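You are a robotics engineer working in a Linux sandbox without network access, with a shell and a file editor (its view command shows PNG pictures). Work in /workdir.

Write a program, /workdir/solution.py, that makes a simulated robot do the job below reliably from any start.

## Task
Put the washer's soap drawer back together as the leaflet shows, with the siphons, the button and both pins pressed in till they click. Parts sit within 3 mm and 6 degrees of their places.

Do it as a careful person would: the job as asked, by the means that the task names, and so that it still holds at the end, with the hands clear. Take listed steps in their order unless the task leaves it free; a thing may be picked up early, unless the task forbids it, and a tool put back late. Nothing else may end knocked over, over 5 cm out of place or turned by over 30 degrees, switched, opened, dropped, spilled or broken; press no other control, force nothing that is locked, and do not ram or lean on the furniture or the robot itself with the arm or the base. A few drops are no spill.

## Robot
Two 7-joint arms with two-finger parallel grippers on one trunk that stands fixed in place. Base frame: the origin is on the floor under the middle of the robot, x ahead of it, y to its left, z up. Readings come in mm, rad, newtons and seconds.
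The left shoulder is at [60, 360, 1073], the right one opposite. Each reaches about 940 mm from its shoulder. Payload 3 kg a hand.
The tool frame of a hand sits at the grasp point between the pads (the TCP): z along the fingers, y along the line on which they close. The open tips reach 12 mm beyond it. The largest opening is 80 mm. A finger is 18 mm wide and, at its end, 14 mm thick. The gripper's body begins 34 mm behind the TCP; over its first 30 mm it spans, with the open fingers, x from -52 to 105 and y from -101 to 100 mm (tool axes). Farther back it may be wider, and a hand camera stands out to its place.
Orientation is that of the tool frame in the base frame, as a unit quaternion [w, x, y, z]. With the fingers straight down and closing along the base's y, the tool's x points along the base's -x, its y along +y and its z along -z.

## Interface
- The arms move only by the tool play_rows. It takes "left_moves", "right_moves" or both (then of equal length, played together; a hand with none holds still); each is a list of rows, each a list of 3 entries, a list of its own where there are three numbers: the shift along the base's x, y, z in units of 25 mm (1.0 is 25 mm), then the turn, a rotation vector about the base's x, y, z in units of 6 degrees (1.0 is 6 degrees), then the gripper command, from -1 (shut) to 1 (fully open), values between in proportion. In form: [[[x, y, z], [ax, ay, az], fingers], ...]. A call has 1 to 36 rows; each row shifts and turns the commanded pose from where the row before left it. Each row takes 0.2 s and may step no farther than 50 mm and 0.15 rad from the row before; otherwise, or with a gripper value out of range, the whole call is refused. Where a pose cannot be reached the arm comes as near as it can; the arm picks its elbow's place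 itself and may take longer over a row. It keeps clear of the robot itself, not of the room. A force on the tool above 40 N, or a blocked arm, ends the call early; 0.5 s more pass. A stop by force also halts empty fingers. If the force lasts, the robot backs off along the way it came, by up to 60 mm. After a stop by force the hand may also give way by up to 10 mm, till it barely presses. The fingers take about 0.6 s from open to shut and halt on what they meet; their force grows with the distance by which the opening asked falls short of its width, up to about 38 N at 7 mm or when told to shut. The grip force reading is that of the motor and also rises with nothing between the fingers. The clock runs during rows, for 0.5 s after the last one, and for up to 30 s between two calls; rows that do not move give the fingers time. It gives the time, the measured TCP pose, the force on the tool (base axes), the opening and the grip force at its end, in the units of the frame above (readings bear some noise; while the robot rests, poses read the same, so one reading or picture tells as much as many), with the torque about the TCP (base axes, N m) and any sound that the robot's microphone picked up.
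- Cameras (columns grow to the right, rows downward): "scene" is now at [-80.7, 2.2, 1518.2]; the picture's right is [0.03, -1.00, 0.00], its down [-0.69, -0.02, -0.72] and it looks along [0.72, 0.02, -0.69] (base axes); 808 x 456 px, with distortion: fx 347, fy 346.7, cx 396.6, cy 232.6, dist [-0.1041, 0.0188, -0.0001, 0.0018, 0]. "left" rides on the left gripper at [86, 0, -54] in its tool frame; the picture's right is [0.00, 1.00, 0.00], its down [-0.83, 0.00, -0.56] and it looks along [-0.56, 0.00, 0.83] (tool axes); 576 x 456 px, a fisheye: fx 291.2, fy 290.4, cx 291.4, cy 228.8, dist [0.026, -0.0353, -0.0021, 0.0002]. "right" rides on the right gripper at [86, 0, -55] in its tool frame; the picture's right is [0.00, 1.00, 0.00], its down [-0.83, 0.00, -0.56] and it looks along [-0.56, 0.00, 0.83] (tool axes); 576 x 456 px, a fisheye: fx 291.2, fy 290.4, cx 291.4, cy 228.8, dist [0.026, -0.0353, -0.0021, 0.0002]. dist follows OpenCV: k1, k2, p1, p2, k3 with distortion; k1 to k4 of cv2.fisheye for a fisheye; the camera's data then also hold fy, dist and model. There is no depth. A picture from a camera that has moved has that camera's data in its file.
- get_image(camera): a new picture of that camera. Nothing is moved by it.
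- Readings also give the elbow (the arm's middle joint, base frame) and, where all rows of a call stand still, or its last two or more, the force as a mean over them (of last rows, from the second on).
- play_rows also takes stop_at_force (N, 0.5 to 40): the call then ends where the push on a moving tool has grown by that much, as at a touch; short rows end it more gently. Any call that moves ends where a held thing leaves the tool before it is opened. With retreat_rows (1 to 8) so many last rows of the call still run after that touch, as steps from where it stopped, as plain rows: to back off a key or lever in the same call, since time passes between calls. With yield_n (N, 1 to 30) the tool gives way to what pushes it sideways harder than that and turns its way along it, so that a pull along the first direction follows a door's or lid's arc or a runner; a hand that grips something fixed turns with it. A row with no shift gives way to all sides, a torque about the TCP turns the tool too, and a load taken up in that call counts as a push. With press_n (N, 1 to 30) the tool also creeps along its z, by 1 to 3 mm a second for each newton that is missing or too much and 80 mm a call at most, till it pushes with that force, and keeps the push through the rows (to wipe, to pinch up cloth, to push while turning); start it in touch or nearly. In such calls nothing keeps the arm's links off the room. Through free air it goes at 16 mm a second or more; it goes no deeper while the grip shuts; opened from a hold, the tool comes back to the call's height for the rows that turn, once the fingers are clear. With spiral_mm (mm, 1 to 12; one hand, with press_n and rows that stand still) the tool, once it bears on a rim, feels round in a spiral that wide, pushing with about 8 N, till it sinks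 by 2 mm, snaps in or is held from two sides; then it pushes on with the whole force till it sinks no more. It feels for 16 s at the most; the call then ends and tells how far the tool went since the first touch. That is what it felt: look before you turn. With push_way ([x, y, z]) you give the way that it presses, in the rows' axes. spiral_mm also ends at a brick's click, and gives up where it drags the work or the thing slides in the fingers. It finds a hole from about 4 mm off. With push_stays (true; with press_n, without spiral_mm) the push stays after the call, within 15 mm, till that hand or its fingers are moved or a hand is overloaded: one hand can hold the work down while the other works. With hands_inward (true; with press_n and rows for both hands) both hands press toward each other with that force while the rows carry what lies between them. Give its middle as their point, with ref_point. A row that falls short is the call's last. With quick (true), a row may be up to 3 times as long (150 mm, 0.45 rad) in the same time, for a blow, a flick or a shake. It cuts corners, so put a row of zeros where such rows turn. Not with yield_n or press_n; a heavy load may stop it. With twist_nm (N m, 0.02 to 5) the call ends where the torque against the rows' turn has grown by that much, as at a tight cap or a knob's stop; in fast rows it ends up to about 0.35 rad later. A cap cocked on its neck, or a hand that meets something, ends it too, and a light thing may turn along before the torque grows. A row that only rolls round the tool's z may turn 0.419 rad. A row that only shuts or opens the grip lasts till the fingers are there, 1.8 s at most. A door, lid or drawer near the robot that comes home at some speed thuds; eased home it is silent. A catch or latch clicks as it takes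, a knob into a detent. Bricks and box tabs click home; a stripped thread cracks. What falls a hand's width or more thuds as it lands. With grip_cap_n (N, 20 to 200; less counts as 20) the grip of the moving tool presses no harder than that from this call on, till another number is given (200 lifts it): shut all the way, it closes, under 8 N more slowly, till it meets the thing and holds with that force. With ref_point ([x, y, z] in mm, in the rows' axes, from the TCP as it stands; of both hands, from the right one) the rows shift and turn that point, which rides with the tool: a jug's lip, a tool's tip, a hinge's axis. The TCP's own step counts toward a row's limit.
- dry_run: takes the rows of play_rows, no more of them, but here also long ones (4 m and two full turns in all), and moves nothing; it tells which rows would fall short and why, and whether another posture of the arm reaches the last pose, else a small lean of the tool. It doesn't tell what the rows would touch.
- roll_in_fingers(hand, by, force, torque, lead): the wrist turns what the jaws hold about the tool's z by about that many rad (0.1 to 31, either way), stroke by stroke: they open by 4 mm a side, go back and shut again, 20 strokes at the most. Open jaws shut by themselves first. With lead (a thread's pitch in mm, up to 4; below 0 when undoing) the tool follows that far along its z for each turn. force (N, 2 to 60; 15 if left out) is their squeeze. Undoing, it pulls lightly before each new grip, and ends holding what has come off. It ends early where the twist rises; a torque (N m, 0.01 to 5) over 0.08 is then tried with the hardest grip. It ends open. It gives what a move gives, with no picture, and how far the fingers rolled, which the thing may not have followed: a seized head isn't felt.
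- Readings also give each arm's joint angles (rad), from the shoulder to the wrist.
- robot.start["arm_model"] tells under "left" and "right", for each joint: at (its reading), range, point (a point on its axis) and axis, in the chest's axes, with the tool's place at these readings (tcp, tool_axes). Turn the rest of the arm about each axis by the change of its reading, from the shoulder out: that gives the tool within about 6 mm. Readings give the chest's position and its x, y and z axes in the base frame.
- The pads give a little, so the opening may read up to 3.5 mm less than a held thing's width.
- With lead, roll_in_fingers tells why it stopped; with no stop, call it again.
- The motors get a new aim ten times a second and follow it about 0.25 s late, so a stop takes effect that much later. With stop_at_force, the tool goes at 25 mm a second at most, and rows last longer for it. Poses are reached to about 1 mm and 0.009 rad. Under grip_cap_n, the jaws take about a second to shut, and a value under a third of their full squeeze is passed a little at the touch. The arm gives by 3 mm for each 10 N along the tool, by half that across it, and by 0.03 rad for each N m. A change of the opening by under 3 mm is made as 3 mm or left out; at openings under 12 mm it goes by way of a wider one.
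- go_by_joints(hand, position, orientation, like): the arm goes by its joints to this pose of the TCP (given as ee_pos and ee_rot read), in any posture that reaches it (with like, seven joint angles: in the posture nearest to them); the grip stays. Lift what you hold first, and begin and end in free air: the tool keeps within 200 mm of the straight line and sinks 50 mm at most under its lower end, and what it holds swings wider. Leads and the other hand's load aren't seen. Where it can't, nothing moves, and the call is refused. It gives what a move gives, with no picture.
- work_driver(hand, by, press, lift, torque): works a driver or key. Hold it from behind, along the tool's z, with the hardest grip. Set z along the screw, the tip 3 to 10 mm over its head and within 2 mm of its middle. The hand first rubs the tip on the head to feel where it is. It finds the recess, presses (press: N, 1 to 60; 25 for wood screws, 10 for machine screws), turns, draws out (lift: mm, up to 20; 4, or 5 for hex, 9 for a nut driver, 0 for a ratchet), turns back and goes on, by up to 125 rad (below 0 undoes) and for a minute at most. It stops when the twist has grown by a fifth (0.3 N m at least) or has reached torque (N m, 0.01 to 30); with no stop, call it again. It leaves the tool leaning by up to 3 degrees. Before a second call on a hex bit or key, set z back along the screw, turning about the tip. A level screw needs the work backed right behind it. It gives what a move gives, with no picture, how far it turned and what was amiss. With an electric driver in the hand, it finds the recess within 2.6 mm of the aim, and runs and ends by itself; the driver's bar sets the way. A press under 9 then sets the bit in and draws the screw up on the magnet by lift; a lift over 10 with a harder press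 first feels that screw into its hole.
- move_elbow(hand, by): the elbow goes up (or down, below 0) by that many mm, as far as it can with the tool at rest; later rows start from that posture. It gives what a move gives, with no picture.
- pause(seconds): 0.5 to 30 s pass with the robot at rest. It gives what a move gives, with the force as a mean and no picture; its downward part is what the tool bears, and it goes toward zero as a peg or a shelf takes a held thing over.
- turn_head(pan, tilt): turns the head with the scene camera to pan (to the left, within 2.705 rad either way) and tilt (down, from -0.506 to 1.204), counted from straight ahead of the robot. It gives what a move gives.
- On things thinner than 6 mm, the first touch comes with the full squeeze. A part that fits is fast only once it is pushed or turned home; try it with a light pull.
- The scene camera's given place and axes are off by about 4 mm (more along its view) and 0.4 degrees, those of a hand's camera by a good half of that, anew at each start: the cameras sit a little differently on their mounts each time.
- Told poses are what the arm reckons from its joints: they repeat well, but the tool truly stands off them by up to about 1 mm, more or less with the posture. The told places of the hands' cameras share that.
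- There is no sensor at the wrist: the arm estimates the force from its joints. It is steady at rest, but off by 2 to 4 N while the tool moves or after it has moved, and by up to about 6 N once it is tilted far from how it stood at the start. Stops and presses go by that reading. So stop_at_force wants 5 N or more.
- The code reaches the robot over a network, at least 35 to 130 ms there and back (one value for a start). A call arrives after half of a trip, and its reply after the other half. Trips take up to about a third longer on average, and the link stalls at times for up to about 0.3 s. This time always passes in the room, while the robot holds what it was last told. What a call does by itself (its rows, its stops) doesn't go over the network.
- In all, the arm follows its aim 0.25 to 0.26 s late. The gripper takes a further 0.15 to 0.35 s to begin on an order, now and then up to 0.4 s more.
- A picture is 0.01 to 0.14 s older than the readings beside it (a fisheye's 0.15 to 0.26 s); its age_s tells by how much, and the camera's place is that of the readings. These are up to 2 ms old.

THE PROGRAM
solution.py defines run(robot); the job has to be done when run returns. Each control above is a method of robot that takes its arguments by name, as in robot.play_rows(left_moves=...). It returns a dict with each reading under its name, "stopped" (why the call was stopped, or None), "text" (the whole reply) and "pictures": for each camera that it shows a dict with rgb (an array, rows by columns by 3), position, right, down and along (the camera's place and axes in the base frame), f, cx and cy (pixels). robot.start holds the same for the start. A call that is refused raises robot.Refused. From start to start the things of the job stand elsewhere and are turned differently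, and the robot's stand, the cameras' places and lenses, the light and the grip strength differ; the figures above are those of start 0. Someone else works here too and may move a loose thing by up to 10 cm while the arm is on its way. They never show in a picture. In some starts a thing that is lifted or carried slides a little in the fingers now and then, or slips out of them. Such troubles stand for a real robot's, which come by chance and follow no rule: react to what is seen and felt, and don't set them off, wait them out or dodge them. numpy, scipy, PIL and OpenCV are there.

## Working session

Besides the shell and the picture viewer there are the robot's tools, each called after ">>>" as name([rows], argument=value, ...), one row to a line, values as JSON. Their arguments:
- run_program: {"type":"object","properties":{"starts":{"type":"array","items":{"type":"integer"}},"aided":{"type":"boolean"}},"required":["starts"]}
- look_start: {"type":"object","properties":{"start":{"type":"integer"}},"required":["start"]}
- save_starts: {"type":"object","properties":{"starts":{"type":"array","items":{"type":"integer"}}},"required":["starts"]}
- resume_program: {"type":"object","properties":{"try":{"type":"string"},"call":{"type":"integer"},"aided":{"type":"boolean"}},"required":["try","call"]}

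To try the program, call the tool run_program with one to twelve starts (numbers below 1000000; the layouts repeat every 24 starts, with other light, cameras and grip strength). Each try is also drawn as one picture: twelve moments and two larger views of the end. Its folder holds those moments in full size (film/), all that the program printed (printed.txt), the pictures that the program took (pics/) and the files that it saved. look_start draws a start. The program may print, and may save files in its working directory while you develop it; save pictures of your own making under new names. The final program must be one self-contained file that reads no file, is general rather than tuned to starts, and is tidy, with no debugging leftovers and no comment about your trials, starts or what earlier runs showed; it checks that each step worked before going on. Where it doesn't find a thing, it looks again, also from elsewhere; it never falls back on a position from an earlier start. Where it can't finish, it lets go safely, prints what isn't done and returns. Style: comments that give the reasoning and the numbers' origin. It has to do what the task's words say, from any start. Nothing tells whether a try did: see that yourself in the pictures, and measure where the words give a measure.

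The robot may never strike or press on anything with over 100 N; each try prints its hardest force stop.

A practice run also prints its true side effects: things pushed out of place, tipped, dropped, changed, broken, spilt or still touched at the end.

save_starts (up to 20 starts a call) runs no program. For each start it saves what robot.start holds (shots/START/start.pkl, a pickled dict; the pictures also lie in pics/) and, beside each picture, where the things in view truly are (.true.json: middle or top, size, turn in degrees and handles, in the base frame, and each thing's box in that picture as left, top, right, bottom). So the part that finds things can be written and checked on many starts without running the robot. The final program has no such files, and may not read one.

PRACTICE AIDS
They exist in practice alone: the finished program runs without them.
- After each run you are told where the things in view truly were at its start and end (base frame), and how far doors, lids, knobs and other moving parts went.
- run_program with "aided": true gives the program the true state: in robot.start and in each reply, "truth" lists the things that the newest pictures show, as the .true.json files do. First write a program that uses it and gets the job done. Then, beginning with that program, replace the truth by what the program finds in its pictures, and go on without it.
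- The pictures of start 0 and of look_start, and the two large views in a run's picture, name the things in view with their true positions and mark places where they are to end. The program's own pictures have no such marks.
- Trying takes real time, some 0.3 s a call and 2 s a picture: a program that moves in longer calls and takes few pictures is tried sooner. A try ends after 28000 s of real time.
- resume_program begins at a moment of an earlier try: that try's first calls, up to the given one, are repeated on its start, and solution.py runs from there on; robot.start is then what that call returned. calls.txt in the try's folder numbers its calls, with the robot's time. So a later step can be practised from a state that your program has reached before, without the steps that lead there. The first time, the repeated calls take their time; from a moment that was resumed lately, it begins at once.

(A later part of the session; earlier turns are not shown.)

```bash
cd /workdir && cat src/g_job.py
```

```text
# ------------------------------------------------------------------- the job

WHOLE_BENCH = (750, 40), 640   # a middle and a radius that take in all that the arms can reach


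class Job(Scene):
    def __init__(self, robot):
        readings = dict(robot.start)
        super().__init__([Arm(robot, readings, name) for name in ('left', 'right')])
        for arm in self.arms:
            arm.calibrate(robot.start['pictures'][arm.name])
        self.bumps = 0         # how often a hand has met something that is not on the map
        self.confirmed = None  # the thing that was just seen from all sides
        self.doubted = set()   # the things that were once missed beside another

    # -- moving through free air

    def travel(self, arm, goal, rest=1):
        """Up, across and down, as low as is safe for the hand and its load."""
        terrain = Terrain(self.solids(), 10)
        points = hand_skin(round(max(arm.asked, arm.reading('opening'))))
        if arm.load:
            for shape, on in [(SHAPES[arm.load.name], np.eye(4)), *self.riders(arm.load.name)]:
                points = np.vstack([points, apply(arm.load.pose @ on, skin(shape.boxes))])
        for attempt in range(3):
            if attempt == 2 or abs(arm.reading('joint angles')[2]) > 1.7:
                note('unwind', arm.name, attempt, np.array(arm.reading('joint angles')))
                arm.unwind()
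            route = [arm.aim, *self.detour(arm, goal, lambda poses: terrain.gap(poses, points) > 12), goal]
            for level in np.arange(min(arm.aim[2, 3], goal[2, 3]), 1100, 10):
                stops = [up(T, max(0, level - T[2, 3])) for T in route]
                path = np.vstack([arm.way(A, B, step=15, twist=5) for A, B in zip(stops, stops[1:])])
                if terrain.gap(path, points).min() > 12 and terrain.above(wrist_skin(arm.side, path)).min() > 12:
                    break
            reply = arm.move(*stops, goal, rest=rest, step=35)
            note('travel', arm.name, round(level), reply, apart(arm.pose, goal), twisted(arm.pose, goal), arm)
            arm.sync()
            if reply['stopped']:
                self.other(arm).check_grip(reply)   # a slip in one hand stops the other too
                arm.move(drawn_back(arm.aim, 50), step=10)
                self.bumps += 1
                raise (Trouble if self.bumps < 3 else Stuck)(f'the {arm.name} hand met something on its way')
            if apart(arm.pose, goal) < 5 and twisted(arm.pose, goal) < 3:
                return
        raise Trouble(f'the {arm.name} hand did not get to its place')

    def park(self, arm):
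        place = facing(400, 520 * arm.side, 1060, 0)
        if apart(arm.pose, place) > 10:
            self.travel(arm, place, 0)

    # -- looking

    def survey(self, aside=0):
        """Eight pictures from 320 mm over the bench, half of them looking back at the robot."""
        views = []
        for arm in self.arms:
            self.park(arm)
        for arm in self.arms:
            arm.asked, own = 0. if arm.load else 80., []
            for x, y, way in ((590, 420, 0), (590, 130, 0), (720, 130, 180), (720, 400, 180)):
                arm.move(facing(x - aside, (y + aside) * arm.side, 1060, way, 20), rest=1)
                own.append(arm.look())
            arm.balance(own)
            views += own
            self.park(arm)
        return views

    def find_all(self):
        """Big things first, as they hide the others. What does not show is looked for from elsewhere."""
        views, elsewhere = self.survey(), [90, -70]
        for name, shape in SHAPES.items():
            while True:
                score, pose = (self.search_block(views, name) if shape.kind == 'plate' else
                               search(views, shape, self.solids(), *WHOLE_BENCH))
                note('found', name, score, pose)
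                if score > (.1 if shape.kind == 'plate' else .3):
                    break
                if not elsewhere:
                    raise Stuck(f'the {name} was not found')
                views += self.survey(elsewhere.pop(0))
            self.put(name, pose)
        self.area = bounds(np.vstack([self.footprint(n) for n in self.at]))

    def search_block(self, views, name):
        """A plate stands in one of the block's slots, 6 mm over the bench."""
        shape, found = SHAPES[name], []
        for x in SLOTS:
            T = self.at['draining block'] @ shift(x, 0, 6)
            if not any(apart(T, other) < 15 and SHAPES[n].kind == 'plate' for n, other in self.at.items()):
                best = best_views(views, apply(T, shape.middle), [])
                result = fit(best, shape, T, self.solids(), (1.5, 5, .7, .3, 1, .5), T, reach=4)
                found.append(rated(best, shape, result, self.solids()))
        return max(found, key=lambda f: f.score)

    def hiders(self, arm, *but):
        load = arm.load
        return self.walls(*but) + ([(SHAPES[load.name].boxes, arm.pose @ load.pose)] if load else [])

    def riders(self, name):
        return [(SHAPES[n], pose) for n, pose in self.seated.items() if name == 'body']

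    def lose(self, name, place):
        """The body stays on the map, since the fitted parts hang on its pose."""
        self.missing[name] = place
        if name != 'body':
            self.at.pop(name, None)
            self.seated.pop(name, None)
            self.loose.discard(name)

    def locate(self, arm, view, name):
        """The thing's pose as this arm sees it from close by. Only the body is wide enough to
        show its distance; the others are taken to be at the height that is known. Most of the
        outline is found on a thing that is there, a tenth at most where it is gone."""
        shape, T, riders, astray = SHAPES[name], self.at[name], self.riders(name), self.astray(name)
        others = self.hiders(arm, name, *(self.seated if riders else ()))
        if astray:
            result = fit([view], shape, T, others, (3, 3, .1, 0, 0, 3), reach=3, plain=True)
        elif shape.kind == 'plate':
            result = fit([view], shape, T, others, (3, 5, .7, .5, 1.5, 2), T, reach=5)
        else:
            result = fit([view], shape, T, others, (30, 30, .1, 0, 0, 30), reach=6, riders=riders)
        if name == 'body':
            result = fit([view], shape, result.pose, others, (30, 30, 1, 0, 0, 30), reach=1.5, riders=riders)
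        note('locate', name, view, result, T, others)
        enough, self.confirmed = .25 if self.confirmed == name else .4 if astray else .6, None
        if result.rough < enough:
            self.lose(name, apply(T, shape.middle))
            raise Trouble(f'the {name} was not where it had been')
        self.put(name, result.pose)
        return result.pose

    def check_neighbours(self, arm, view, name):
        """Someone may have moved a thing into the hand's way, and then it is gone from its place.
        Each is doubted only once, so that a poor view of it cannot hold up the job."""
        for other in sorted(self.at.keys() & GRIPS.keys() - self.doubted - {name}):
            shape, T, riders = SHAPES[other], self.at[other], self.riders(other)
            if apart(T, self.at[name]) < shape.radius + 130:
                others = self.hiders(arm, other, *(self.seated if riders else ()))
                result = fit([view], shape, T, others, (3, 3, .1, 0, 0, 3), reach=4, riders=riders)
                if result.count > 40 and result.rough < .25:
                    self.doubted.add(other)
                    self.lose(other, apply(T, shape.middle))
                    raise Trouble(f'the {other} was not where it had been')

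    def look_round(self, arm, place):
        """Four pictures from all sides, 250 mm over the bench, as nearly over the place as the arm can."""
        self.park(self.other(arm))
        arm.asked, terrain = 0. if arm.load else 80., Terrain(self.solids(), 15)
        for x, y in np.linspace(place[:2], (500, 200 * arm.side), 20):
            tools = np.array([facing(x, y, 930, way) for way in range(0, 360, 30)])
            tools = tools[can_hold(arm, tools, 80, terrain, 10)]
            if len(tools) >= 8:
                break
        views = []
        for tool in tools[np.argsort(posture(arm.side, tools).q7)[np.linspace(0, len(tools) - 1, 4).astype(int)]]:
            self.travel(arm, tool)
            views.append(arm.look())
        return views

    def look_for(self, name, place):
        """Look round a place for a thing that was moved or fell; True if it is there. A part may
        also have dropped into its seat, or back into the draining block."""
        shape = SHAPES[name]
        views = self.look_round(self.holder or self.arms[int(place[1] < 0)], place)
        sunk = lambda T: np.linalg.norm(T[:2, 3] - place[:2]) < 70 and sunk_at(views, shape, T, self.walls())
        if name == 'body':
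            found = search(views, shape, self.solids(name, *self.seated), place, 130, self.riders(name))
        elif sunk(self.at['body'] @ SEATS[name].poses[0]):
            note('sunk', name)
            del self.missing[name]
            self.seated[name] = SEATS[name].poses[0]
            self.loose |= {name} if SEATS[name].clicks else set()
            return True
        else:
            slots = [sunk(self.at['draining block'] @ shift(x, 0, 6)) for x in SLOTS if shape.kind == 'plate']
            tones = {shape.colour, 'white' if shape.colour == 'grey' else ''}
            alike = [(SHAPES[n].boxes, self.pose(n)) for n in [*self.at, *self.seated] if SHAPES[n].colour in tones]
            found = (next((Found(f.rough, f.pose) for f in slots if f), None)
                     or seek(views, shape, self.walls(), alike, place, 160))
        note('again', name, found, views, self, place)
        if found.score > .35:
            self.put(name, found.pose)
            self.confirmed = name
        return found.score > .35

    def find_again(self, name):
        """If a thing is not near its last place it may have rolled anywhere: look wherever its colour shows."""
        if self.look_for(name, self.missing[name]):
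            return
        for place in colour_peaks(self.survey(), SHAPES[name], self.solids(name), *WHOLE_BENCH):
            if (np.abs(place - np.clip(place, *self.area.T))[:2] < 80).all() and self.look_for(name, place):
                return
        raise Stuck(f'the {name} was not found again')

    def check_load(self, arm, *views):
        """The part's pose in the tool frame. The pads fix it along the line they close on, and
        their grooves centre what is round or thin, unless it has slid."""
        load = arm.load
        shape, T = SHAPES[load.name], arm.pose @ load.pose
        free = {'peg': (0, 0, 3, 0, 0, 0), 'cup': (.1, 0, 3, .1, .1, 5),
                'plate': (.5, 0, 3, .3, 2, .3)}.get(shape.kind, (3, .1, 3, .2, 3, .2))
        if load.grip.use != 'seat':
            free = (4, .5, 3, 1.5, 6, 2) if load.grip.use == 'pinch' else (4, .2, 2, .5, 4, 1)
        best = fit(views, shape, T, free=free, frame=arm.pose, reach=4, plain=True)
        note('load', load.name, views[-1], best, T, arm.pose)
        if best.share < .7:
            rigid = shape.kind == 'peg' and load.grip.use == 'seat'
            slid = max((fit(views, shape, up(arm.pose @ turn(Y, pitch) @ load.pose, -sag), reach=5, frame=arm.pose,
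                            free=free if rigid else np.maximum(free, (3, 0, 5, 0, 6, 0)), plain=True)
                        for sag in (-3, 3, 8) for pitch in ((0,) if rigid else (0, -9, 9))), key=lambda f: f.share)
            if slid.share > max(.65, best.share + .15) and slid.count > 30:
                best = slid
                note('load', load.name, views[-1], best, T, arm.pose)
                arm.load = load._replace(pose=inverse(arm.pose) @ best.pose)
        elif best.share > .9 and best.count > 30 and apart(best.pose, T) > 2.5:   # a later view may be poorer
            arm.load = load._replace(pose=inverse(arm.pose) @ best.pose)
        return inverse(arm.pose) @ best.pose if best.share > .45 and best.count > 30 else load.pose

    # -- handling

    def grasp(self, arm, name, grip):
        opening = arm.fingers(0, 5)
        note('grasp', name, opening, grip.width)
        if not max(1.5, grip.width - 4) < opening < grip.width + 2:
            arm.fingers(grip.opening, 4)
            raise Trouble(f'the fingers closed to {opening:.1f} mm on the {name}, not {grip.width:.0f}')
        arm.load = Load(name, grip, inverse(grip.pose))

    def let_go(self, arm, room=3.5):
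        """Open just enough, for there is little room beside a fitted part."""
        width, arm.load = arm.load.grip.width, None
        arm.fingers(width + 2 * room, 4)

    def pick(self, arm, name, grip):
        """Look from close above with the fingers out of the way, then feel down to the grip. A
        pinch goes 1 mm farther, till the tips touch, for it may have only 3 mm to bear on."""
        self.park(self.other(arm))
        back = drawn_back if self.astray(name) else up
        tool = self.at[name] @ grip.entry
        hovers = [back(tool, mm) for mm in range(50, 101, 10)]
        arm.asked = 80.
        try:
            self.travel(arm, hovers[np.argmax(Terrain(self.solids()).gap(hovers, hand_skin(80)) > 0)])
        except Trouble:
            self.misses.append(tool)
            raise
        view = arm.look()
        tool = self.locate(arm, view, name) @ grip.entry
        self.check_neighbours(arm, view, name)
        arm.fingers(grip.opening, 2)
        arm.move(back(tool, 35), step=8, rest=1)
        arm.sync()
        try:
            if (not (arm.feel(back(tool, 4), 4) and arm.feel(back(tool, -(grip.use == 'pinch')), 1.5))
                    and apart(arm.pose, tool) > 2.5):
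                note('touch', arm.readings, arm.pose, tool)
                raise Trouble(f'the fingers met something on the way down to the {name}')
            self.grasp(arm, name, grip)
        except Trouble:
            self.misses.append(tool)
            arm.move(back(arm.aim, 40), step=10)
            self.lose(name, apply(self.at[name], SHAPES[name].middle))
            raise
        if name != 'body':
            del self.at[name]
        arm.move(up(arm.aim, 20), step=7)

    def carry(self, move):
        name, arm, grip, goal = move
        self.pick(arm, name, grip)
        tool = goal @ grip.pose
        self.travel(arm, up(tool, 15))
        arm.feel(up(tool, .5))   # not pressed down, or a finger would drag it as it opens
        self.put(name, goal)
        self.let_go(arm, (grip.opening - grip.width) / 2)
        arm.move(up(arm.aim, 50), step=15, rest=1)
        self.locate(arm, arm.look(), name)

    def lay_down(self, arm):
        """Put whatever the hand holds on a free part of the bench, to be taken afresh from there."""
        name, grip, held = arm.load
        shape, terrain = SHAPES[name], Terrain(self.solids())
        self.park(self.other(arm))
        tilts = [shape.grounded(facing(560, 100 * arm.side, 0, 0, lean) @ held, BENCH) for lean in LEANS]
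        for now in sorted(tilts, key=lambda T: round(apply(T, shape.middle)[2])):   # as flat as it can be brought
            tools = self.roomy_spots(name, now)[:2000] @ inverse(held)
            tools = tools[can_hold(arm, up(tools, 6), min(80, grip.width + 20), terrain, 60)]
            if len(tools):
                break
        else:
            raise Stuck(f'there is no room to put the {name} down')
        self.travel(arm, up(tools[0], 25))
        arm.feel(up(tools[0], -3))
        self.let_go(arm, 10)
        self.lose(name, apply(tools[0] @ held, shape.middle))
        arm.move(up(arm.aim, 60), step=15)

    def hand_over(self, giver, meeting):
        taker, name, grip = self.other(giver), giver.load.name, meeting.grip
        self.park(taker)
        self.travel(giver, meeting.tool)
        view, pinched = giver.look(), giver.load.grip.use == 'pinch'   # a pinch leaves too much open for one view
        tool = giver.pose @ (giver.load.pose if pinched else self.check_load(giver, view)) @ meeting.roll @ grip.pose
        taker.asked = grip.opening
        self.travel(taker, drawn_back(tool, 100))
        try:
            taker.move(drawn_back(tool, 50), step=20, rest=1)
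            taker.sync()
            if pinched:
                tool = giver.pose @ self.check_load(giver, view, taker.look()) @ meeting.roll @ grip.pose
                taker.move(drawn_back(tool, 35), step=8)
            if not taker.feel(tool, 4):
                raise Trouble(f'the fingers met something on the way to the {name}')
            note('meet', offset(inverse(tool) @ taker.pose))
            self.grasp(taker, name, grip)
        except Trouble:
            taker.move(drawn_back(taker.aim, 100), step=15)
            raise
        self.let_go(giver, 10)
        giver.move(drawn_back(giver.aim, 20), step=10, rest=1)
        if SHAPES[name].kind == 'peg':
            self.check_tilt(taker, giver.look())
        giver.move(drawn_back(giver.aim, 60), step=20)
        self.park(giver)

    def check_tilt(self, arm, view):
        """A short head can sit askew between the pads, which only a view from the side shows."""
        load = arm.load
        pivot = arm.pose @ shift(z=6.5)
        result = fit([view], SHAPES[load.name], arm.pose @ load.pose, [(hand_boxes(load.grip.width), arm.pose)],
                     (2, .5, 1, 0, 6, 0), pivot, reach=3, plain=True)
        pitch = offset(inverse(pivot) @ result.pose @ inverse(load.pose) @ shift(z=6.5))[4]
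        note('tilt', load.name, view, result, arm.pose @ load.pose, arm.pose)
        if result.share > .5 and abs(pitch) > 2:
            arm.load = load._replace(pose=about(6.5 * Z, turn(Y, pitch)) @ load.pose)

    def line_up(self, arm, place, height):
        """Hover with the part this high over its place. Returns the tool's pose with the part seated."""
        for _ in range(4):
            view = arm.look()
            goal = self.locate(arm, view, 'body') @ place @ inverse(self.check_load(arm, view))
            miss = offset(inverse(arm.pose) @ up(goal, height))
            note('miss', miss)
            if np.abs(miss).max() < 2:
                break
            if not arm.feel(up(goal, height), 4, 8):
                raise Trouble(f'the {arm.load.name} met something above its place')
            arm.sync(.5)
        return goal

    def lower(self, arm, goal, entry, wiggle):
        """Feel down toward the seat; returns the mm that are left. Through its first 5 mm it may circle
        with this radius, sinking 2 mm a turn, so that an edge caught on a rim comes free."""
        arm.feel(up(goal, entry + 6), 3, 8)
        arm.sync(.5)
        arm.feel(up(goal, entry + 3), 3, 8)
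        note('down', arm, goal)
        heights = np.arange(entry + 3, entry - 5.1, -.25 if wiggle else -1.3)
        path = [shift(*wiggle * np.array([np.cos(h * np.pi), np.sin(h * np.pi)]), h) @ goal for h in heights]
        if not arm.play(path, stop_at_force=12 if wiggle else 7)['stopped'] and arm.feel(up(goal, 4), 4, 10):
            arm.feel(up(goal, -2), 1.2, 8)
        note('down', arm, goal)
        return arm.pose[2, 3] - goal[2, 3]

    def press(self, arm, floor, stroke=2):
        """Push harder, by 3 N for each mm of a stroke, till the catch snaps, the arm stops at its
        40 N or the tool has sunk to the height floor; then ease off."""
        while not arm.snapped and arm.pose[2, 3] > floor and arm.aim[2, 3] > floor - 22:
            stopped = arm.move(up(arm.aim, -stroke), step=stroke / 2, rest=1)['stopped']
            note('press', arm, shift(z=floor - arm.pose[2, 3]) @ arm.pose)
            if stopped:
                break
        arm.move(up(arm.aim, max(0, arm.pose[2, 3] - arm.aim[2, 3] - 1)), step=4)

    def push_home(self, name):
        """Press a part that stands loose in its place with the shut finger tips. If it neither
        clicks nor stands proud, it had clicked before."""
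        top, terrain = SHAPES[name].points[:, 2].max(), Terrain(self.walls(name), 2)
        choices = [(arm, self.seated[name] @ facing(0, 0, top + 12, way))
                   for way in (0, 180, 90, 270) for arm in self.arms]
        choices = [(arm, T) for arm, T in choices if can_hold(arm, up(self.at['body'] @ T, 4)[None], 0, terrain)[0]]
        if not choices:
            raise Stuck(f'the {name} has not clicked and is out of reach')
        arm, tips = choices[0]
        self.park(self.other(arm))
        arm.asked = 80.
        self.travel(arm, up(self.at['body'] @ tips, 60))
        goal = self.locate(arm, arm.look(), 'body') @ tips
        arm.fingers(0, 5)
        arm.move(up(goal, 25), step=10, rest=1)
        arm.sync()
        arm.snapped = False
        arm.feel(up(goal, -1))
        self.press(arm, goal[2, 3] - 4, 5)
        proud = arm.pose[2, 3] - goal[2, 3]
        note('pushed', name, proud, arm.snapped)
        arm.move(up(arm.aim, 50), step=15)
        if not arm.snapped and not -4 < proud < 1.5:
            self.lose(name, goal[:3, 3])
            raise Trouble(f'the {name} does not click')
        self.loose.remove(name)

    def seat(self, arm, choices):
        name, grip, _ = arm.load
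        seat = SEATS[name]
        place = min(choices, key=lambda p: abs(posture(arm.side, self.at['body'] @ p @ grip.pose).q7[0] + .8))
        low = max(seat.entry, RIM - place[2, 3]) + 10
        self.park(self.other(arm))
        self.travel(arm, up(self.at['body'] @ place, max(low + 12, 82 - place[2, 3])) @ inverse(arm.load.pose))
        arm.snapped = False
        # The mm that may be left: a catch is pressed home next, and a plate drops on down its grooves.
        enough = seat.entry - 6.5 if seat.clicks else 7 if SHAPES[name].kind == 'plate' else 2.3
        for wiggle in (0, 1.2, 2, 1.2):
            goal = self.line_up(arm, place, low)
            if self.lower(arm, goal, seat.entry, wiggle) < enough:
                break
            arm.move(up(arm.aim, goal[2, 3] + low - arm.aim[2, 3]), step=6, rest=1)
            arm.sync()
        else:
            raise Trouble(f'the {name} does not go into its place')
        if seat.clicks:
            # Once in, the part grips and would lift the body if it were drawn back. If it has slid
            # up the pads, the tips, 12 mm below the TCP, must stop short of what its head bears on.
            self.press(arm, (self.at['body'] @ place)[2, 3] + SHAPES[name].boxes[1, 2, 0] + 12.7)
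        self.let_go(arm)
        self.seated[name] = place
        arm.move(up(arm.aim, 50), step=15, rest=1)
        note('snapped', arm.snapped) if seat.clicks else 0
        if seat.clicks and not arm.snapped:
            self.loose.add(name)
        if not arm.snapped and not sunk_at([arm.look()], SHAPES[name], self.pose(name), self.walls(name)):
            self.lose(name, apply(self.pose(name), SHAPES[name].middle))
            raise Trouble(f'the {name} is not to be seen in its place')
        note('seated', name, arm, self)

    def go_on(self, arm, name):
        """The next step with a thing in the hand."""
        load = arm.load
        if load.name == name and load.grip.use == 'seat':
            choices = self.seat_choices(name, arm, load.grip, self.seat_terrain(name))
            if len(choices):
                return self.seat(arm, choices)
        elif load.name == name and (meeting := self.meeting(arm, load, self.setters(name))):
            return self.hand_over(arm, meeting)
        self.lay_down(arm)

    def step(self, name, afresh):
        """One step toward fitting the part, from whatever state the hands are in; True once it is
        fitted. All that the body needs is a good place."""
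        if self.missing:
            self.find_again(next(iter(self.missing)))
        elif self.holder and afresh:
            self.lay_down(self.holder)
        elif self.holder:
            self.go_on(self.holder, name)
        elif name in self.loose:
            self.push_home(name)
        elif name in self.seated:
            return True
        elif name != 'body' and (way := self.way(name)):
            note('way', name, way)
            self.pick(way.arm, name, way.grip)
        else:
            moves = self.body_moves() if name == 'body' else self.freeing_moves(name)
            for move in moves:
                self.carry(move)
            if self.astray(name):   # it may have leant on what was moved
                self.lose(name, apply(self.at[name], SHAPES[name].middle))
            return not moves

    def install(self, name):
        """A grip that has failed twice is given up for a new one. Before a part itself is given up,
        it is looked at once more, for it may not lie as it was thought to."""
        failures, rechecked = 0, False
        for _ in range(24):
            try:
                if self.step(name, failures >= 2):
                    return
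            except Lost as lost:
                note('TROUBLE', lost)
                self.lose(lost.name, lost.place)
            except Trouble as trouble:
                note('TROUBLE', trouble)
                failures += not self.missing
            except Stuck:
                if rechecked or self.holder or self.missing or name not in self.at:
                    raise
                note('TROUBLE', 'stuck')
                rechecked = True
                self.lose(name, apply(self.at[name], SHAPES[name].middle))
            failures *= self.holder is not None
        raise Stuck(f'the {name} could not be fitted')

    def clear_hands(self):
        """Lay down what is held, at worst right where it is, and bring both hands to the sides."""
        with contextlib.suppress(Trouble, Stuck):
            if self.holder:
                self.lay_down(self.holder)
        for arm in self.arms:
            with contextlib.suppress(Trouble, Stuck):
                if arm.load:
                    arm.feel(up(arm.aim, BENCH - arm.aim[2, 3]), 4)
                    self.let_go(arm, 10)
                self.park(arm)



    def inspect(self):
        """A last look from all sides. Returns the fitted parts that do not show in their places,
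        but for the cups, which the cover hides."""
        place = self.at['body'][:3, 3]
        views = self.look_round(self.arms[int(place[1] < 0)], place)
        note('inspect', self, views)
        return [n for n in self.seated
                if SHAPES[n].kind != 'cup' and not sunk_at(views, SHAPES[n], self.pose(n), self.walls(n))]
```

```bash
cd /workdir && cp solution.py tmp/solution_037.py && tail -60 solution.py
```

```text
                self.carry(move)
            if self.astray(name):   # it may have leant on what was moved
                self.lose(name, apply(self.at[name], SHAPES[name].middle))
            return not moves

    def install(self, name):
        """A grip that has failed twice is given up for a new one. Before a part itself is given up,
        it is looked at once more, for it may not lie as it was thought to."""
        failures, rechecked = 0, False
        for _ in range(24):
            try:
                if self.step(name, failures >= 2):
                    return
            except Lost as lost:
                self.lose(lost.name, lost.place)
            except Trouble as trouble:
                failures += not self.missing
            except Stuck:
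                if rechecked or self.holder or self.missing or name not in self.at:
                    raise
                rechecked = True
                self.lose(name, apply(self.at[name], SHAPES[name].middle))
            failures *= self.holder is not None
        raise Stuck(f'the {name} could not be fitted')

    def clear_hands(self):
        """Lay down what is held, at worst right where it is, and bring both hands to the sides."""
        with contextlib.suppress(Trouble, Stuck):
            if self.holder:
                self.lay_down(self.holder)
        for arm in self.arms:
            with contextlib.suppress(Trouble, Stuck):
                if arm.load:
                    arm.feel(up(arm.aim, BENCH - arm.aim[2, 3]), 4)
                    self.let_go(arm, 10)
                self.park(arm)

    def inspect(self):
        """A last look from all sides. Returns the fitted parts that do not show in their places,
        but for the cups, which the cover hides."""
        place = self.at['body'][:3, 3]
        views = self.look_round(self.arms[int(place[1] < 0)], place)
        return [n for n in self.seated
                if SHAPES[n].kind != 'cup' and not sunk_at(views, SHAPES[n], self.pose(n), self.walls(n))]


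def run(robot):
    job, unseen = Job(robot), []
    try:
        job.find_all()
        for name in ['body', *SEATS]:
            job.install(name)
        unseen = job.inspect()
    except (Stuck, Trouble, robot.Refused) as trouble:
        print(f'Stopped: {trouble}.')
    job.clear_hands()
    undone = [name for name in SEATS if name not in job.seated or name in job.loose]
    print(f'Not fitted: {", ".join(undone)}.' if undone else 'All parts were fitted.')
    if unseen:
        print(f'Not seen in place at the end: {", ".join(unseen)}.')
```

>>> run_program(starts=[122,123,124,125,127,128,129,130,131,134,135,136])

```text
start 122: the program ran to its end; ended at 744 s after 393 calls; force stops 0; side effects: none; picture: runs/037_start122/film.png
truly, at the start (base frame, mm): soap drawer body middle [721.0, 29.0, 772.0], turned 83.0 degrees; strainer middle [628.0, 300.0, 778.0], turned -88.0 degrees; gel gate middle [629.0, 250.0, 779.0], turned -88.0 degrees; prewash divider middle [626.0, 349.0, 778.0], turned -88.0 degrees; softener cup middle [530.0, 431.0, 762.0], turned -171.0 degrees; bleach cup middle [418.0, 239.0, 762.0], turned -157.0 degrees; cup cover middle [431.0, -117.0, 749.0], turned 62.0 degrees; drawer front middle [779.0, -198.0, 775.0], turned 178.0 degrees; softener siphon middle [510.0, -379.0, 751.0], turned 65.0 degrees; bleach siphon middle [595.0, -274.0, 751.0], turned 55.0 degrees; release button middle [438.0, -300.0, 751.0], turned -146.0 degrees; locking pin middle [655.0, -163.0, 748.0], turned -75.0 degrees; locking pin middle [541.0, -157.0, 748.0], turned -132.0 degrees; pin holder middle [630.0, -350.0, 752.0], turned -90.0 degrees; draining block middle [628.0, 300.0, 751.0], turned -88.0 degrees
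truly, at the end (base frame, mm): soap drawer body middle [646.0, 51.0, 772.0], turned 159.0 degrees; strainer middle [745.0, 42.0, 776.0], turned 159.0 degrees; gel gate middle [682.0, 66.0, 777.0], turned 159.0 degrees; prewash divider middle [626.0, 88.0, 777.0], turned 159.0 degrees; softener cup middle [665.0, 2.0, 766.0], turned -21.0 degrees; bleach cup middle [600.0, 26.0, 766.0], turned 159.0 degrees; cup cover middle [633.0, 13.0, 804.0], turned 159.0 degrees; drawer front middle [536.0, 93.0, 775.0], turned 159.0 degrees; softener siphon middle [665.0, 2.0, 781.0], turned 157.0 degrees; bleach siphon middle [600.0, 26.0, 781.0], turned 150.0 degrees; release button middle [727.0, -22.0, 794.0], turned -112.0 degrees; locking pin middle [536.0, 48.0, 796.0], turned -121.0 degrees; locking pin middle [566.0, 127.0, 796.0], turned -122.0 degrees; pin holder middle [630.0, -350.0, 752.0], turned -90.0 degrees; draining block middle [628.0, 299.0, 751.0], turned -88.0 degrees
All parts were fitted.

start 123: the program ran to its end; ended at 829 s after 443 calls; force stops 0; side effects: none; picture: runs/037_start123/film.png
truly, at the start (base frame, mm): soap drawer body middle [660.0, 189.0, 772.0], turned 82.0 degrees; strainer middle [638.0, 425.0, 778.0], turned -91.0 degrees; gel gate middle [638.0, 375.0, 779.0], turned -91.0 degrees; prewash divider middle [639.0, 475.0, 778.0], turned -91.0 degrees; softener cup middle [548.0, 591.0, 762.0], turned 140.0 degrees; bleach cup middle [502.0, 344.0, 762.0], turned 4.0 degrees; cup cover middle [498.0, 196.0, 749.0], turned -78.0 degrees; drawer front middle [789.0, -24.0, 775.0], turned 178.0 degrees; softener siphon middle [506.0, -6.0, 751.0], turned 84.0 degrees; bleach siphon middle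 [621.0, 10.0, 751.0], turned -72.0 degrees; release button middle [685.0, -315.0, 751.0], turned -25.0 degrees; locking pin middle [736.0, -175.0, 748.0], turned -104.0 degrees; locking pin middle [683.0, -44.0, 748.0], turned -95.0 degrees; pin holder middle [680.0, -250.0, 752.0], turned -90.0 degrees; draining block middle [638.0, 425.0, 751.0], turned -91.0 degrees
truly, at the end (base frame, mm): soap drawer body middle [693.0, 212.0, 772.0], turned -173.0 degrees; strainer middle [784.0, 250.0, 776.0], turned -173.0 degrees; gel gate middle [718.0, 242.0, 777.0], turned -173.0 degrees; prewash divider middle [658.0, 235.0, 777.0], turned -173.0 degrees; softener cup middle [734.0, 178.0, 766.0], turned -172.0 degrees; bleach cup middle [665.0, 168.0, 766.0], turned -172.0 degrees; cup cover middle [699.0, 172.0, 804.0], turned 7.0 degrees; drawer front middle [577.0, 197.0, 775.0], turned -173.0 degrees; softener siphon middle [734.0, 178.0, 781.0], turned 178.0 degrees; bleach siphon middle [665.0, 168.0, 781.0], turned -173.0 degrees; release button middle [800.0, 186.0, 794.0], turned -143.0 degrees; locking pin middle [587.0, 241.0, 796.0], turned 86.0 degrees; locking pin middle [598.0, 157.0, 796.0], turned 86.0 degrees; draining block middle [638.0, 425.0, 751.0], turned -91.0 degrees
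All parts were fitted.

start 124: the program ran to its end; ended at 739 s after 396 calls; force stops 0; side effects: none; picture: runs/037_start124/film.png
truly, at the start (base frame, mm): soap drawer body middle [793.0, 140.0, 772.0], turned 93.0 degrees; strainer middle [694.0, 366.0, 778.0], turned -87.0 degrees; gel gate middle [697.0, 316.0, 779.0], turned -87.0 degrees; prewash divider middle [691.0, 416.0, 778.0], turned -87.0 degrees; softener cup middle [628.0, 511.0, 762.0], turned -159.0 degrees; bleach cup middle [549.0, 430.0, 762.0], turned -177.0 degrees; cup cover middle [628.0, -25.0, 749.0], turned -97.0 degrees; drawer front middle [837.0, -131.0, 775.0], turned -105.0 degrees; softener siphon middle [709.0, -188.0, 751.0], turned 155.0 degrees; bleach siphon middle [523.0, -334.0, 751.0], turned 129.0 degrees; release button middle [582.0, -269.0, 751.0], turned -46.0 degrees; locking pin middle [715.0, -31.0, 748.0], turned 4.0 degrees; locking pin middle [900.0, -215.0, 748.0], turned -20.0 degrees; draining block middle [694.0, 366.0, 751.0], turned -87.0 degrees; pin holder middle [730.0, -300.0, 752.0], turned -90.0 degrees
truly, at the end (base frame, mm): soap drawer body middle [702.0, 179.0, 772.0], turned -176.0 degrees; strainer middle [795.0, 212.0, 776.0], turned -176.0 degrees; gel gate middle [729.0, 209.0, 777.0], turned -176.0 degrees; prewash divider middle [669.0, 204.0, 777.0], turned -176.0 degrees; softener cup middle [740.0, 143.0, 766.0], turned 4.0 degrees; bleach cup middle [672.0, 139.0, 766.0], turned 4.0 degrees; cup cover middle [706.0, 140.0, 804.0], turned 4.0 degrees; drawer front middle [584.0, 172.0, 775.0], turned -177.0 degrees; softener siphon middle [740.0, 143.0, 781.0], turned -175.0 degrees; bleach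 siphon middle [672.0, 139.0, 781.0], turned -175.0 degrees; release button middle [806.0, 147.0, 794.0], turned -87.0 degrees; locking pin middle [598.0, 215.0, 796.0], turned -76.0 degrees; locking pin middle [603.0, 131.0, 796.0], turned -108.0 degrees
All parts were fitted.

start 125: the program ran to its end; ended at 790 s after 420 calls; force stops 0; side effects: none; picture: runs/037_start125/film.png
truly, at the start (base frame, mm): soap drawer body middle [774.0, -3.0, 772.0], turned 4.0 degrees; strainer middle [761.0, 206.0, 778.0], turned -51.0 degrees; gel gate middle [793.0, 167.0, 779.0], turned -51.0 degrees; prewash divider middle [730.0, 245.0, 778.0], turned -51.0 degrees; softener cup middle [579.0, 252.0, 762.0], turned -82.0 degrees; bleach cup middle [688.0, 419.0, 762.0], turned 8.0 degrees; cup cover middle [557.0, 83.0, 749.0], turned 89.0 degrees; drawer front middle [564.0, -254.0, 775.0], turned -57.0 degrees; softener siphon middle [603.0, -467.0, 751.0], turned 44.0 degrees; bleach siphon middle [618.0, -353.0, 751.0], turned -2.0 degrees; release button middle [836.0, -194.0, 751.0], turned 134.0 degrees; locking pin middle [552.0, -119.0, 748.0], turned -108.0 degrees; locking pin middle [678.0, -149.0, 748.0], turned -153.0 degrees; pin holder middle [730.0, -350.0, 752.0], turned -90.0 degrees; draining block middle [761.0, 206.0, 751.0], turned -51.0 degrees
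truly, at the end (base frame, mm): soap drawer body middle [643.0, 49.0, 772.0], turned 169.0 degrees; strainer middle [742.0, 58.0, 776.0], turned -11.0 degrees; gel gate middle [677.0, 71.0, 777.0], turned -11.0 degrees; prewash divider middle [618.0, 83.0, 777.0], turned -11.0 degrees; softener cup middle [671.0, 5.0, 766.0], turned -12.0 degrees; bleach cup middle [603.0, 18.0, 766.0], turned 169.0 degrees; cup cover middle [638.0, 11.0, 804.0], turned 169.0 degrees; drawer front middle [528.0, 72.0, 775.0], turned 169.0 degrees; softener siphon middle [671.0, 5.0, 781.0], turned 159.0 degrees; bleach siphon middle [603.0, 18.0, 781.0], turned 171.0 degrees; release button middle [737.0, -9.0, 794.0], turned -114.0 degrees; locking pin middle [552.0, 110.0, 796.0], turned -91.0 degrees; locking pin middle [536.0, 28.0, 796.0], turned -107.0 degrees
All parts were fitted.

start 127: the program ran to its end; ended at 822 s after 426 calls; force stops 0; side effects: none; picture: runs/037_start127/film.png
truly, at the start (base frame, mm): soap drawer body middle [805.0, -85.0, 772.0], turned 82.0 degrees; strainer middle [782.0, 188.0, 778.0], turned -111.0 degrees; gel gate middle [764.0, 141.0, 779.0], turned -111.0 degrees; prewash divider middle [800.0, 234.0, 778.0], turned -111.0 degrees; softener cup middle [632.0, -55.0, 762.0], turned -131.0 degrees; bleach cup middle [594.0, 231.0, 762.0], turned 31.0 degrees; cup cover middle [536.0, 39.0, 749.0], turned -98.0 degrees; drawer front middle [923.0, -356.0, 775.0], turned 135.0 degrees; softener siphon middle [573.0, -323.0, 751.0], turned -39.0 degrees; bleach siphon middle [645.0, -470.0, 751.0], turned 96.0 degrees; release button middle [629.0, -403.0, 751.0], turned -130.0 degrees; locking pin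 middle [540.0, -99.0, 748.0], turned 155.0 degrees; locking pin middle [749.0, -470.0, 748.0], turned -173.0 degrees; draining block middle [782.0, 188.0, 751.0], turned -111.0 degrees; pin holder middle [730.0, -400.0, 752.0], turned -90.0 degrees
truly, at the end (base frame, mm): soap drawer body middle [656.0, -35.0, 772.0], turned -99.0 degrees; strainer middle [644.0, 63.0, 776.0], turned 81.0 degrees; gel gate middle [633.0, -3.0, 777.0], turned 81.0 degrees; prewash divider middle [624.0, -62.0, 777.0], turned 81.0 degrees; softener cup middle [700.0, -5.0, 766.0], turned 82.0 degrees; bleach cup middle [689.0, -74.0, 766.0], turned -99.0 degrees; cup cover middle [696.0, -40.0, 804.0], turned 81.0 degrees; drawer front middle [639.0, -152.0, 775.0], turned -99.0 degrees; softener siphon middle [700.0, -5.0, 781.0], turned -100.0 degrees; bleach siphon middle [689.0, -74.0, 781.0], turned -100.0 degrees; release button middle [710.0, 60.0, 794.0], turned 160.0 degrees; locking pin middle [682.0, -142.0, 796.0], turned 162.0 degrees; locking pin middle [599.0, -129.0, 796.0], turned 159.0 degrees
All parts were fitted.

start 128: the program ran to its end; ended at 676 s after 381 calls; force stops 0; side effects: none; picture: runs/037_start128/film.png
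truly, at the start (base frame, mm): soap drawer body middle [594.0, 128.0, 772.0], turned -174.0 degrees; strainer middle [724.0, 355.0, 778.0], turned -87.0 degrees; gel gate middle [726.0, 305.0, 779.0], turned -87.0 degrees; prewash divider middle [722.0, 405.0, 778.0], turned -87.0 degrees; softener cup middle [584.0, 319.0, 762.0], turned -64.0 degrees; bleach cup middle [491.0, 420.0, 762.0], turned -94.0 degrees; cup cover middle [812.0, 78.0, 749.0], turned -110.0 degrees; drawer front middle [852.0, -335.0, 775.0], turned 169.0 degrees; softener siphon middle [522.0, -12.0, 751.0], turned -85.0 degrees; bleach siphon middle [697.0, -71.0, 751.0], turned 162.0 degrees; release button middle [498.0, -304.0, 751.0], turned -100.0 degrees; locking pin middle [639.0, -408.0, 748.0], turned -88.0 degrees; locking pin middle [618.0, -161.0, 748.0], turned 109.0 degrees; draining block middle [724.0, 355.0, 751.0], turned -87.0 degrees; pin holder middle [680.0, -350.0, 752.0], turned -90.0 degrees
truly, at the end (base frame, mm): soap drawer body middle [595.0, 128.0, 772.0], turned -174.0 degrees; strainer middle [687.0, 165.0, 776.0], turned -174.0 degrees; gel gate middle [621.0, 158.0, 777.0], turned -174.0 degrees; prewash divider middle [561.0, 151.0, 777.0], turned -173.0 degrees; softener cup middle [636.0, 93.0, 766.0], turned 6.0 degrees; bleach cup middle [568.0, 85.0, 766.0], turned 7.0 degrees; cup cover middle [601.0, 89.0, 804.0], turned 6.0 degrees; drawer front middle [479.0, 115.0, 775.0], turned -174.0 degrees; softener siphon middle [636.0, 93.0, 781.0], turned -175.0 degrees; bleach siphon middle [568.0, 85.0, 781.0], turned -172.0 degrees; release button middle [702.0, 100.0, 794.0], turned 96.0 degrees; locking pin middle [490.0, 158.0, 796.0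], turned -94.0 degrees; locking pin middle [499.0, 74.0, 796.0], turned 106.0 degrees
All parts were fitted.

start 129: the program ran to its end; ended at 957 s after 480 calls; force stops 0; side effects: none; picture: runs/037_start129/film.png
truly, at the start (base frame, mm): soap drawer body middle [703.0, -70.0, 772.0], turned 11.0 degrees; strainer middle [726.0, 332.0, 778.0], turned -80.0 degrees; gel gate middle [734.0, 283.0, 779.0], turned -80.0 degrees; prewash divider middle [717.0, 381.0, 778.0], turned -80.0 degrees; softener cup middle [613.0, 470.0, 762.0], turned 70.0 degrees; bleach cup middle [534.0, 369.0, 762.0], turned 91.0 degrees; cup cover middle [559.0, 93.0, 749.0], turned -161.0 degrees; drawer front middle [547.0, -460.0, 775.0], turned 50.0 degrees; softener siphon middle [445.0, -131.0, 751.0], turned -86.0 degrees; bleach siphon middle [656.0, -203.0, 751.0], turned -30.0 degrees; release button middle [846.0, -281.0, 751.0], turned -89.0 degrees; locking pin middle [760.0, -210.0, 748.0], turned -168.0 degrees; locking pin middle [559.0, -192.0, 748.0], turned 82.0 degrees; pin holder middle [680.0, -350.0, 752.0], turned -90.0 degrees; draining block middle [726.0, 332.0, 751.0], turned -80.0 degrees
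truly, at the end (base frame, mm): soap drawer body middle [631.0, -11.0, 772.0], turned -155.0 degrees; strainer middle [706.0, 55.0, 776.0], turned 25.0 degrees; gel gate middle [645.0, 27.0, 777.0], turned -155.0 degrees; prewash divider middle [591.0, 1.0, 777.0], turned 25.0 degrees; softener cup middle [681.0, -30.0, 766.0], turned 25.0 degrees; bleach cup middle [618.0, -60.0, 766.0], turned -155.0 degrees; cup cover middle [649.0, -46.0, 804.0], turned -154.0 degrees; drawer front middle [526.0, -61.0, 775.0], turned -155.0 degrees; softener siphon middle [681.0, -30.0, 781.0], turned -157.0 degrees; bleach siphon middle [618.0, -60.0, 781.0], turned -153.0 degrees; release button middle [741.0, -2.0, 794.0], turned 115.0 degrees; locking pin middle [522.0, -16.0, 796.0], turned 96.0 degrees; locking pin middle [558.0, -92.0, 796.0], turned 115.0 degrees
All parts were fitted.

start 130: the program ran to its end; ended at 824 s after 450 calls; force stops 0; side effects: none; picture: runs/037_start130/film.png
truly, at the start (base frame, mm): soap drawer body middle [790.0, 26.0, 772.0], turned -84.0 degrees; strainer middle [819.0, 292.0, 778.0], turned -72.0 degrees; gel gate middle [835.0, 244.0, 779.0], turned -72.0 degrees; prewash divider middle [804.0, 339.0, 778.0], turned -72.0 degrees; softener cup middle [537.0, 197.0, 762.0], turned 6.0 degrees; bleach cup middle [496.0, 46.0, 762.0], turned -123.0 degrees; cup cover middle [595.0, -106.0, 749.0], turned 36.0 degrees; drawer front middle [834.0, -218.0, 775.0], turned -179.0 degrees; softener siphon middle [737.0, -319.0, 751.0], turned -175.0 degrees; bleach siphon middle [687.0, -233.0, 751.0], turned 117.0 degrees; release button middle [818.0, -354.0, 751.0], turned 171.0 degrees; locking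 pin middle [621.0, -254.0, 748.0], turned 169.0 degrees; locking pin middle [597.0, -341.0, 748.0], turned 78.0 degrees; draining block middle [819.0, 292.0, 751.0], turned -72.0 degrees
truly, at the end (base frame, mm): soap drawer body middle [704.0, 136.0, 772.0], turned -79.0 degrees; strainer middle [658.0, 225.0, 776.0], turned -79.0 degrees; gel gate middle [671.0, 159.0, 777.0], turned -79.0 degrees; prewash divider middle [682.0, 100.0, 777.0], turned -79.0 degrees; softener cup middle [735.0, 179.0, 766.0], turned -79.0 degrees; bleach cup middle [748.0, 111.0, 766.0], turned 101.0 degrees; cup cover middle [741.0, 145.0, 804.0], turned 101.0 degrees; drawer front middle [725.0, 22.0, 775.0], turned -79.0 degrees; softener siphon middle [735.0, 179.0, 781.0], turned -79.0 degrees; bleach siphon middle [748.0, 111.0, 781.0], turned -81.0 degrees; release button middle [722.0, 244.0, 794.0], turned -175.0 degrees; locking pin middle [682.0, 29.0, 796.0], turned -177.0 degrees; locking pin middle [764.0, 45.0, 796.0], turned -179.0 degrees
All parts were fitted.

start 131: the program ran to its end; ended at 657 s after 376 calls; force stops 0; side effects: none; picture: runs/037_start131/film.png
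truly, at the start (base frame, mm): soap drawer body middle [588.0, 143.0, 772.0], turned 79.0 degrees; strainer middle [660.0, 383.0, 778.0], turned -69.0 degrees; gel gate middle [678.0, 337.0, 779.0], turned -69.0 degrees; prewash divider middle [642.0, 430.0, 778.0], turned -69.0 degrees; softener cup middle [782.0, 213.0, 762.0], turned 98.0 degrees; bleach cup middle [642.0, 559.0, 762.0], turned -89.0 degrees; cup cover middle [484.0, 485.0, 749.0], turned 68.0 degrees; drawer front middle [618.0, -335.0, 775.0], turned 98.0 degrees; softener siphon middle [789.0, -87.0, 751.0], turned -106.0 degrees; bleach siphon middle [442.0, 167.0, 751.0], turned 131.0 degrees; release button middle [515.0, -116.0, 751.0], turned 12.0 degrees; locking pin middle [745.0, -30.0, 748.0], turned -102.0 degrees; locking pin middle [541.0, -237.0, 748.0], turned 149.0 degrees; draining block middle [660.0, 383.0, 751.0], turned -69.0 degrees; pin holder middle [680.0, -250.0, 752.0], turned -90.0 degrees
truly, at the end (base frame, mm): soap drawer body middle [598.0, 115.0, 772.0], turned -117.0 degrees; strainer middle [616.0, 213.0, 776.0], turned -117.0 degrees; gel gate middle [586.0, 153.0, 777.0], turned -117.0 degrees; prewash divider middle [559.0, 100.0, 777.0], turned -117.0 degrees; softener cup middle [649.0, 130.0, 766.0], turned 63.0 degrees; bleach cup middle [618.0, 69.0, 766.0], turned -117.0 degrees; cup cover middle [633.0, 99.0, 804.0], turned 63.0 degrees; drawer front middle [546.0, 10.0, 775.0], turned -117.0 degrees; softener siphon middle [649.0, 130.0, 781.0], turned -118.0 degrees; bleach siphon middle [618.0, 69.0, 781.0], turned -115.0 degrees; release button middle [679.0, 189.0, 794.0], turned 154.0 degrees; locking pin middle [515.0, 43.0, 796.0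], turned 143.0 degrees; locking pin middle [590.0, 6.0, 796.0], turned 139.0 degrees; draining block middle [660.0, 383.0, 751.0], turned -69.0 degrees
All parts were fitted.

start 134: the program ran to its end; ended at 375 s after 173 calls; force stops 0; side effects: sd body is still touched; sd cup0 is still touched; picture: runs/037_start134/film.png
truly, at the start (base frame, mm): soap drawer body middle [524.0, 65.0, 772.0], turned 26.0 degrees; strainer middle [708.0, 343.0, 778.0], turned -105.0 degrees; gel gate middle [695.0, 295.0, 779.0], turned -105.0 degrees; prewash divider middle [721.0, 391.0, 778.0], turned -105.0 degrees; softener cup middle [718.0, -11.0, 762.0], turned 122.0 degrees; bleach cup middle [482.0, 377.0, 762.0], turned -117.0 degrees; cup cover middle [693.0, -217.0, 749.0], turned -11.0 degrees; drawer front middle [410.0, -149.0, 775.0], turned 1.0 degrees; softener siphon middle [695.0, -434.0, 751.0], turned 179.0 degrees; bleach siphon middle [556.0, -423.0, 751.0], turned -169.0 degrees; release button middle [856.0, -284.0, 751.0], turned -26.0 degrees; locking pin middle [769.0, -343.0, 748.0], turned -110.0 degrees; locking pin middle [549.0, -98.0, 748.0], turned -40.0 degrees; pin holder middle [630.0, -350.0, 752.0], turned -90.0 degrees; draining block middle [708.0, 343.0, 751.0], turned -105.0 degrees
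truly, at the end (base frame, mm): soap drawer body middle [397.0, 547.0, 1013.0], turned 99.0 degrees; cup cover middle [693.0, -217.0, 749.0], turned -11.0 degrees; drawer front middle [410.0, -149.0, 775.0], turned 1.0 degrees; softener siphon middle [695.0, -434.0, 751.0], turned 179.0 degrees; bleach siphon middle [556.0, -423.0, 751.0], turned -169.0 degrees; release button middle [856.0, -284.0, 751.0], turned -26.0 degrees; locking pin middle [769.0, -343.0, 748.0], turned -110.0 degrees; locking pin middle [549.0, -98.0, 748.0], turned -40.0 degrees; pin holder middle [630.0, -350.0, 752.0], turned -90.0 degrees
Stopped: the softener cup was not found again.
Not fitted: softener cup, bleach siphon, softener siphon, cover, button, front, first pin, second pin.

start 135: the program ran to its end; ended at 704 s after 382 calls; force stops 0; side effects: none; picture: runs/037_start135/film.png
truly, at the start (base frame, mm): soap drawer body middle [728.0, 112.0, 772.0], turned 106.0 degrees; strainer middle [766.0, 354.0, 778.0], turned -59.0 degrees; gel gate middle [792.0, 311.0, 779.0], turned -59.0 degrees; prewash divider middle [740.0, 397.0, 778.0], turned -59.0 degrees; softener cup middle [483.0, 297.0, 762.0], turned -119.0 degrees; bleach cup middle [507.0, 482.0, 762.0], turned 77.0 degrees; cup cover middle [513.0, 138.0, 749.0], turned -93.0 degrees; drawer front middle [726.0, -137.0, 775.0], turned 176.0 degrees; softener siphon middle [590.0, -88.0, 751.0], turned 112.0 degrees; bleach siphon middle [520.0, 3.0, 751.0], turned 141.0 degrees; release button middle [648.0, -307.0, 751.0], turned -32.0 degrees; locking pin middle [484.0, -172.0, 748.0], turned -114.0 degrees; locking pin middle [661.0, -70.0, 748.0], turned -106.0 degrees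; pin holder middle [680.0, -250.0, 752.0], turned -90.0 degrees; leaflet middle [959.0, -3.0, 873.0], turned -85.0 degrees; draining block middle [766.0, 354.0, 751.0], turned -59.0 degrees
truly, at the end (base frame, mm): soap drawer body middle [667.0, 178.0, 772.0], turned -74.0 degrees; strainer middle [614.0, 262.0, 776.0], turned -74.0 degrees; gel gate middle [632.0, 198.0, 777.0], turned -74.0 degrees; prewash divider middle [649.0, 140.0, 777.0], turned -74.0 degrees; softener cup middle [694.0, 223.0, 766.0], turned -74.0 degrees; bleach cup middle [713.0, 157.0, 766.0], turned 106.0 degrees; cup cover middle [704.0, 190.0, 804.0], turned 106.0 degrees; drawer front middle [699.0, 65.0, 775.0], turned -74.0 degrees; softener siphon middle [694.0, 223.0, 781.0], turned -72.0 degrees; bleach siphon middle [713.0, 157.0, 781.0], turned -75.0 degrees; release button middle [676.0, 287.0, 794.0], turned -165.0 degrees; locking pin middle [735.0, 92.0, 796.0], turned -160.0 degrees; locking pin middle [655.0, 69.0, 797.0], turned -173.0 degrees
All parts were fitted.

start 136: the program ran to its end; ended at 810 s after 423 calls; force stops 0; side effects: none; picture: runs/037_start136/film.png
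truly, at the start (base frame, mm): soap drawer body middle [780.0, 63.0, 772.0], turned -156.0 degrees; strainer middle [610.0, 415.0, 778.0], turned -86.0 degrees; gel gate middle [613.0, 365.0, 779.0], turned -86.0 degrees; prewash divider middle [607.0, 465.0, 778.0], turned -86.0 degrees; softener cup middle [509.0, 379.0, 762.0], turned -98.0 degrees; bleach cup middle [688.0, 578.0, 762.0], turned 17.0 degrees; cup cover middle [541.0, 59.0, 749.0], turned -52.0 degrees; drawer front middle [570.0, -160.0, 775.0], turned 10.0 degrees; softener siphon middle [833.0, -104.0, 751.0], turned 75.0 degrees; bleach siphon middle [590.0, -284.0, 751.0], turned 165.0 degrees; release button middle [772.0, -191.0, 751.0], turned 70.0 degrees; locking pin middle [762.0, -111.0, 748.0], turned -8.0 degrees; locking pin middle [651.0, -194.0, 748.0], turned -91.0 degrees; draining block middle [610.0, 415.0, 751.0], turned -86.0 degrees; pin holder middle [730.0, -250.0, 752.0], turned -90.0 degrees
truly, at the end (base frame, mm): soap drawer body middle [729.0, 136.0, 772.0], turned 100.0 degrees; strainer middle [772.0, 45.0, 776.0], turned 100.0 degrees; gel gate middle [762.0, 112.0, 777.0], turned 100.0 degrees; prewash divider middle [751.0, 172.0, 777.0], turned 100.0 degrees; softener cup middle [696.0, 93.0, 766.0], turned 100.0 degrees; bleach cup middle [685.0, 162.0, 766.0], turned -80.0 degrees; cup cover middle [692.0, 127.0, 804.0], turned 100.0 degrees; drawer front middle [710.0, 251.0, 775.0], turned 99.0 degrees; softener siphon middle [696.0, 93.0, 781.0], turned 92.0 degrees; bleach siphon middle [685.0, 162.0, 781.0], turned -89.0 degrees; release button middle [708.0, 28.0, 794.0], turned -170.0 degrees; locking pin middle [754.0, 242.0, 796.0], turned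 176.0 degrees; locking pin middle [671.0, 228.0, 796.0], turned 173.0 degrees; draining block middle [610.0, 415.0, 751.0], turned -86.0 degrees
All parts were fitted.
```

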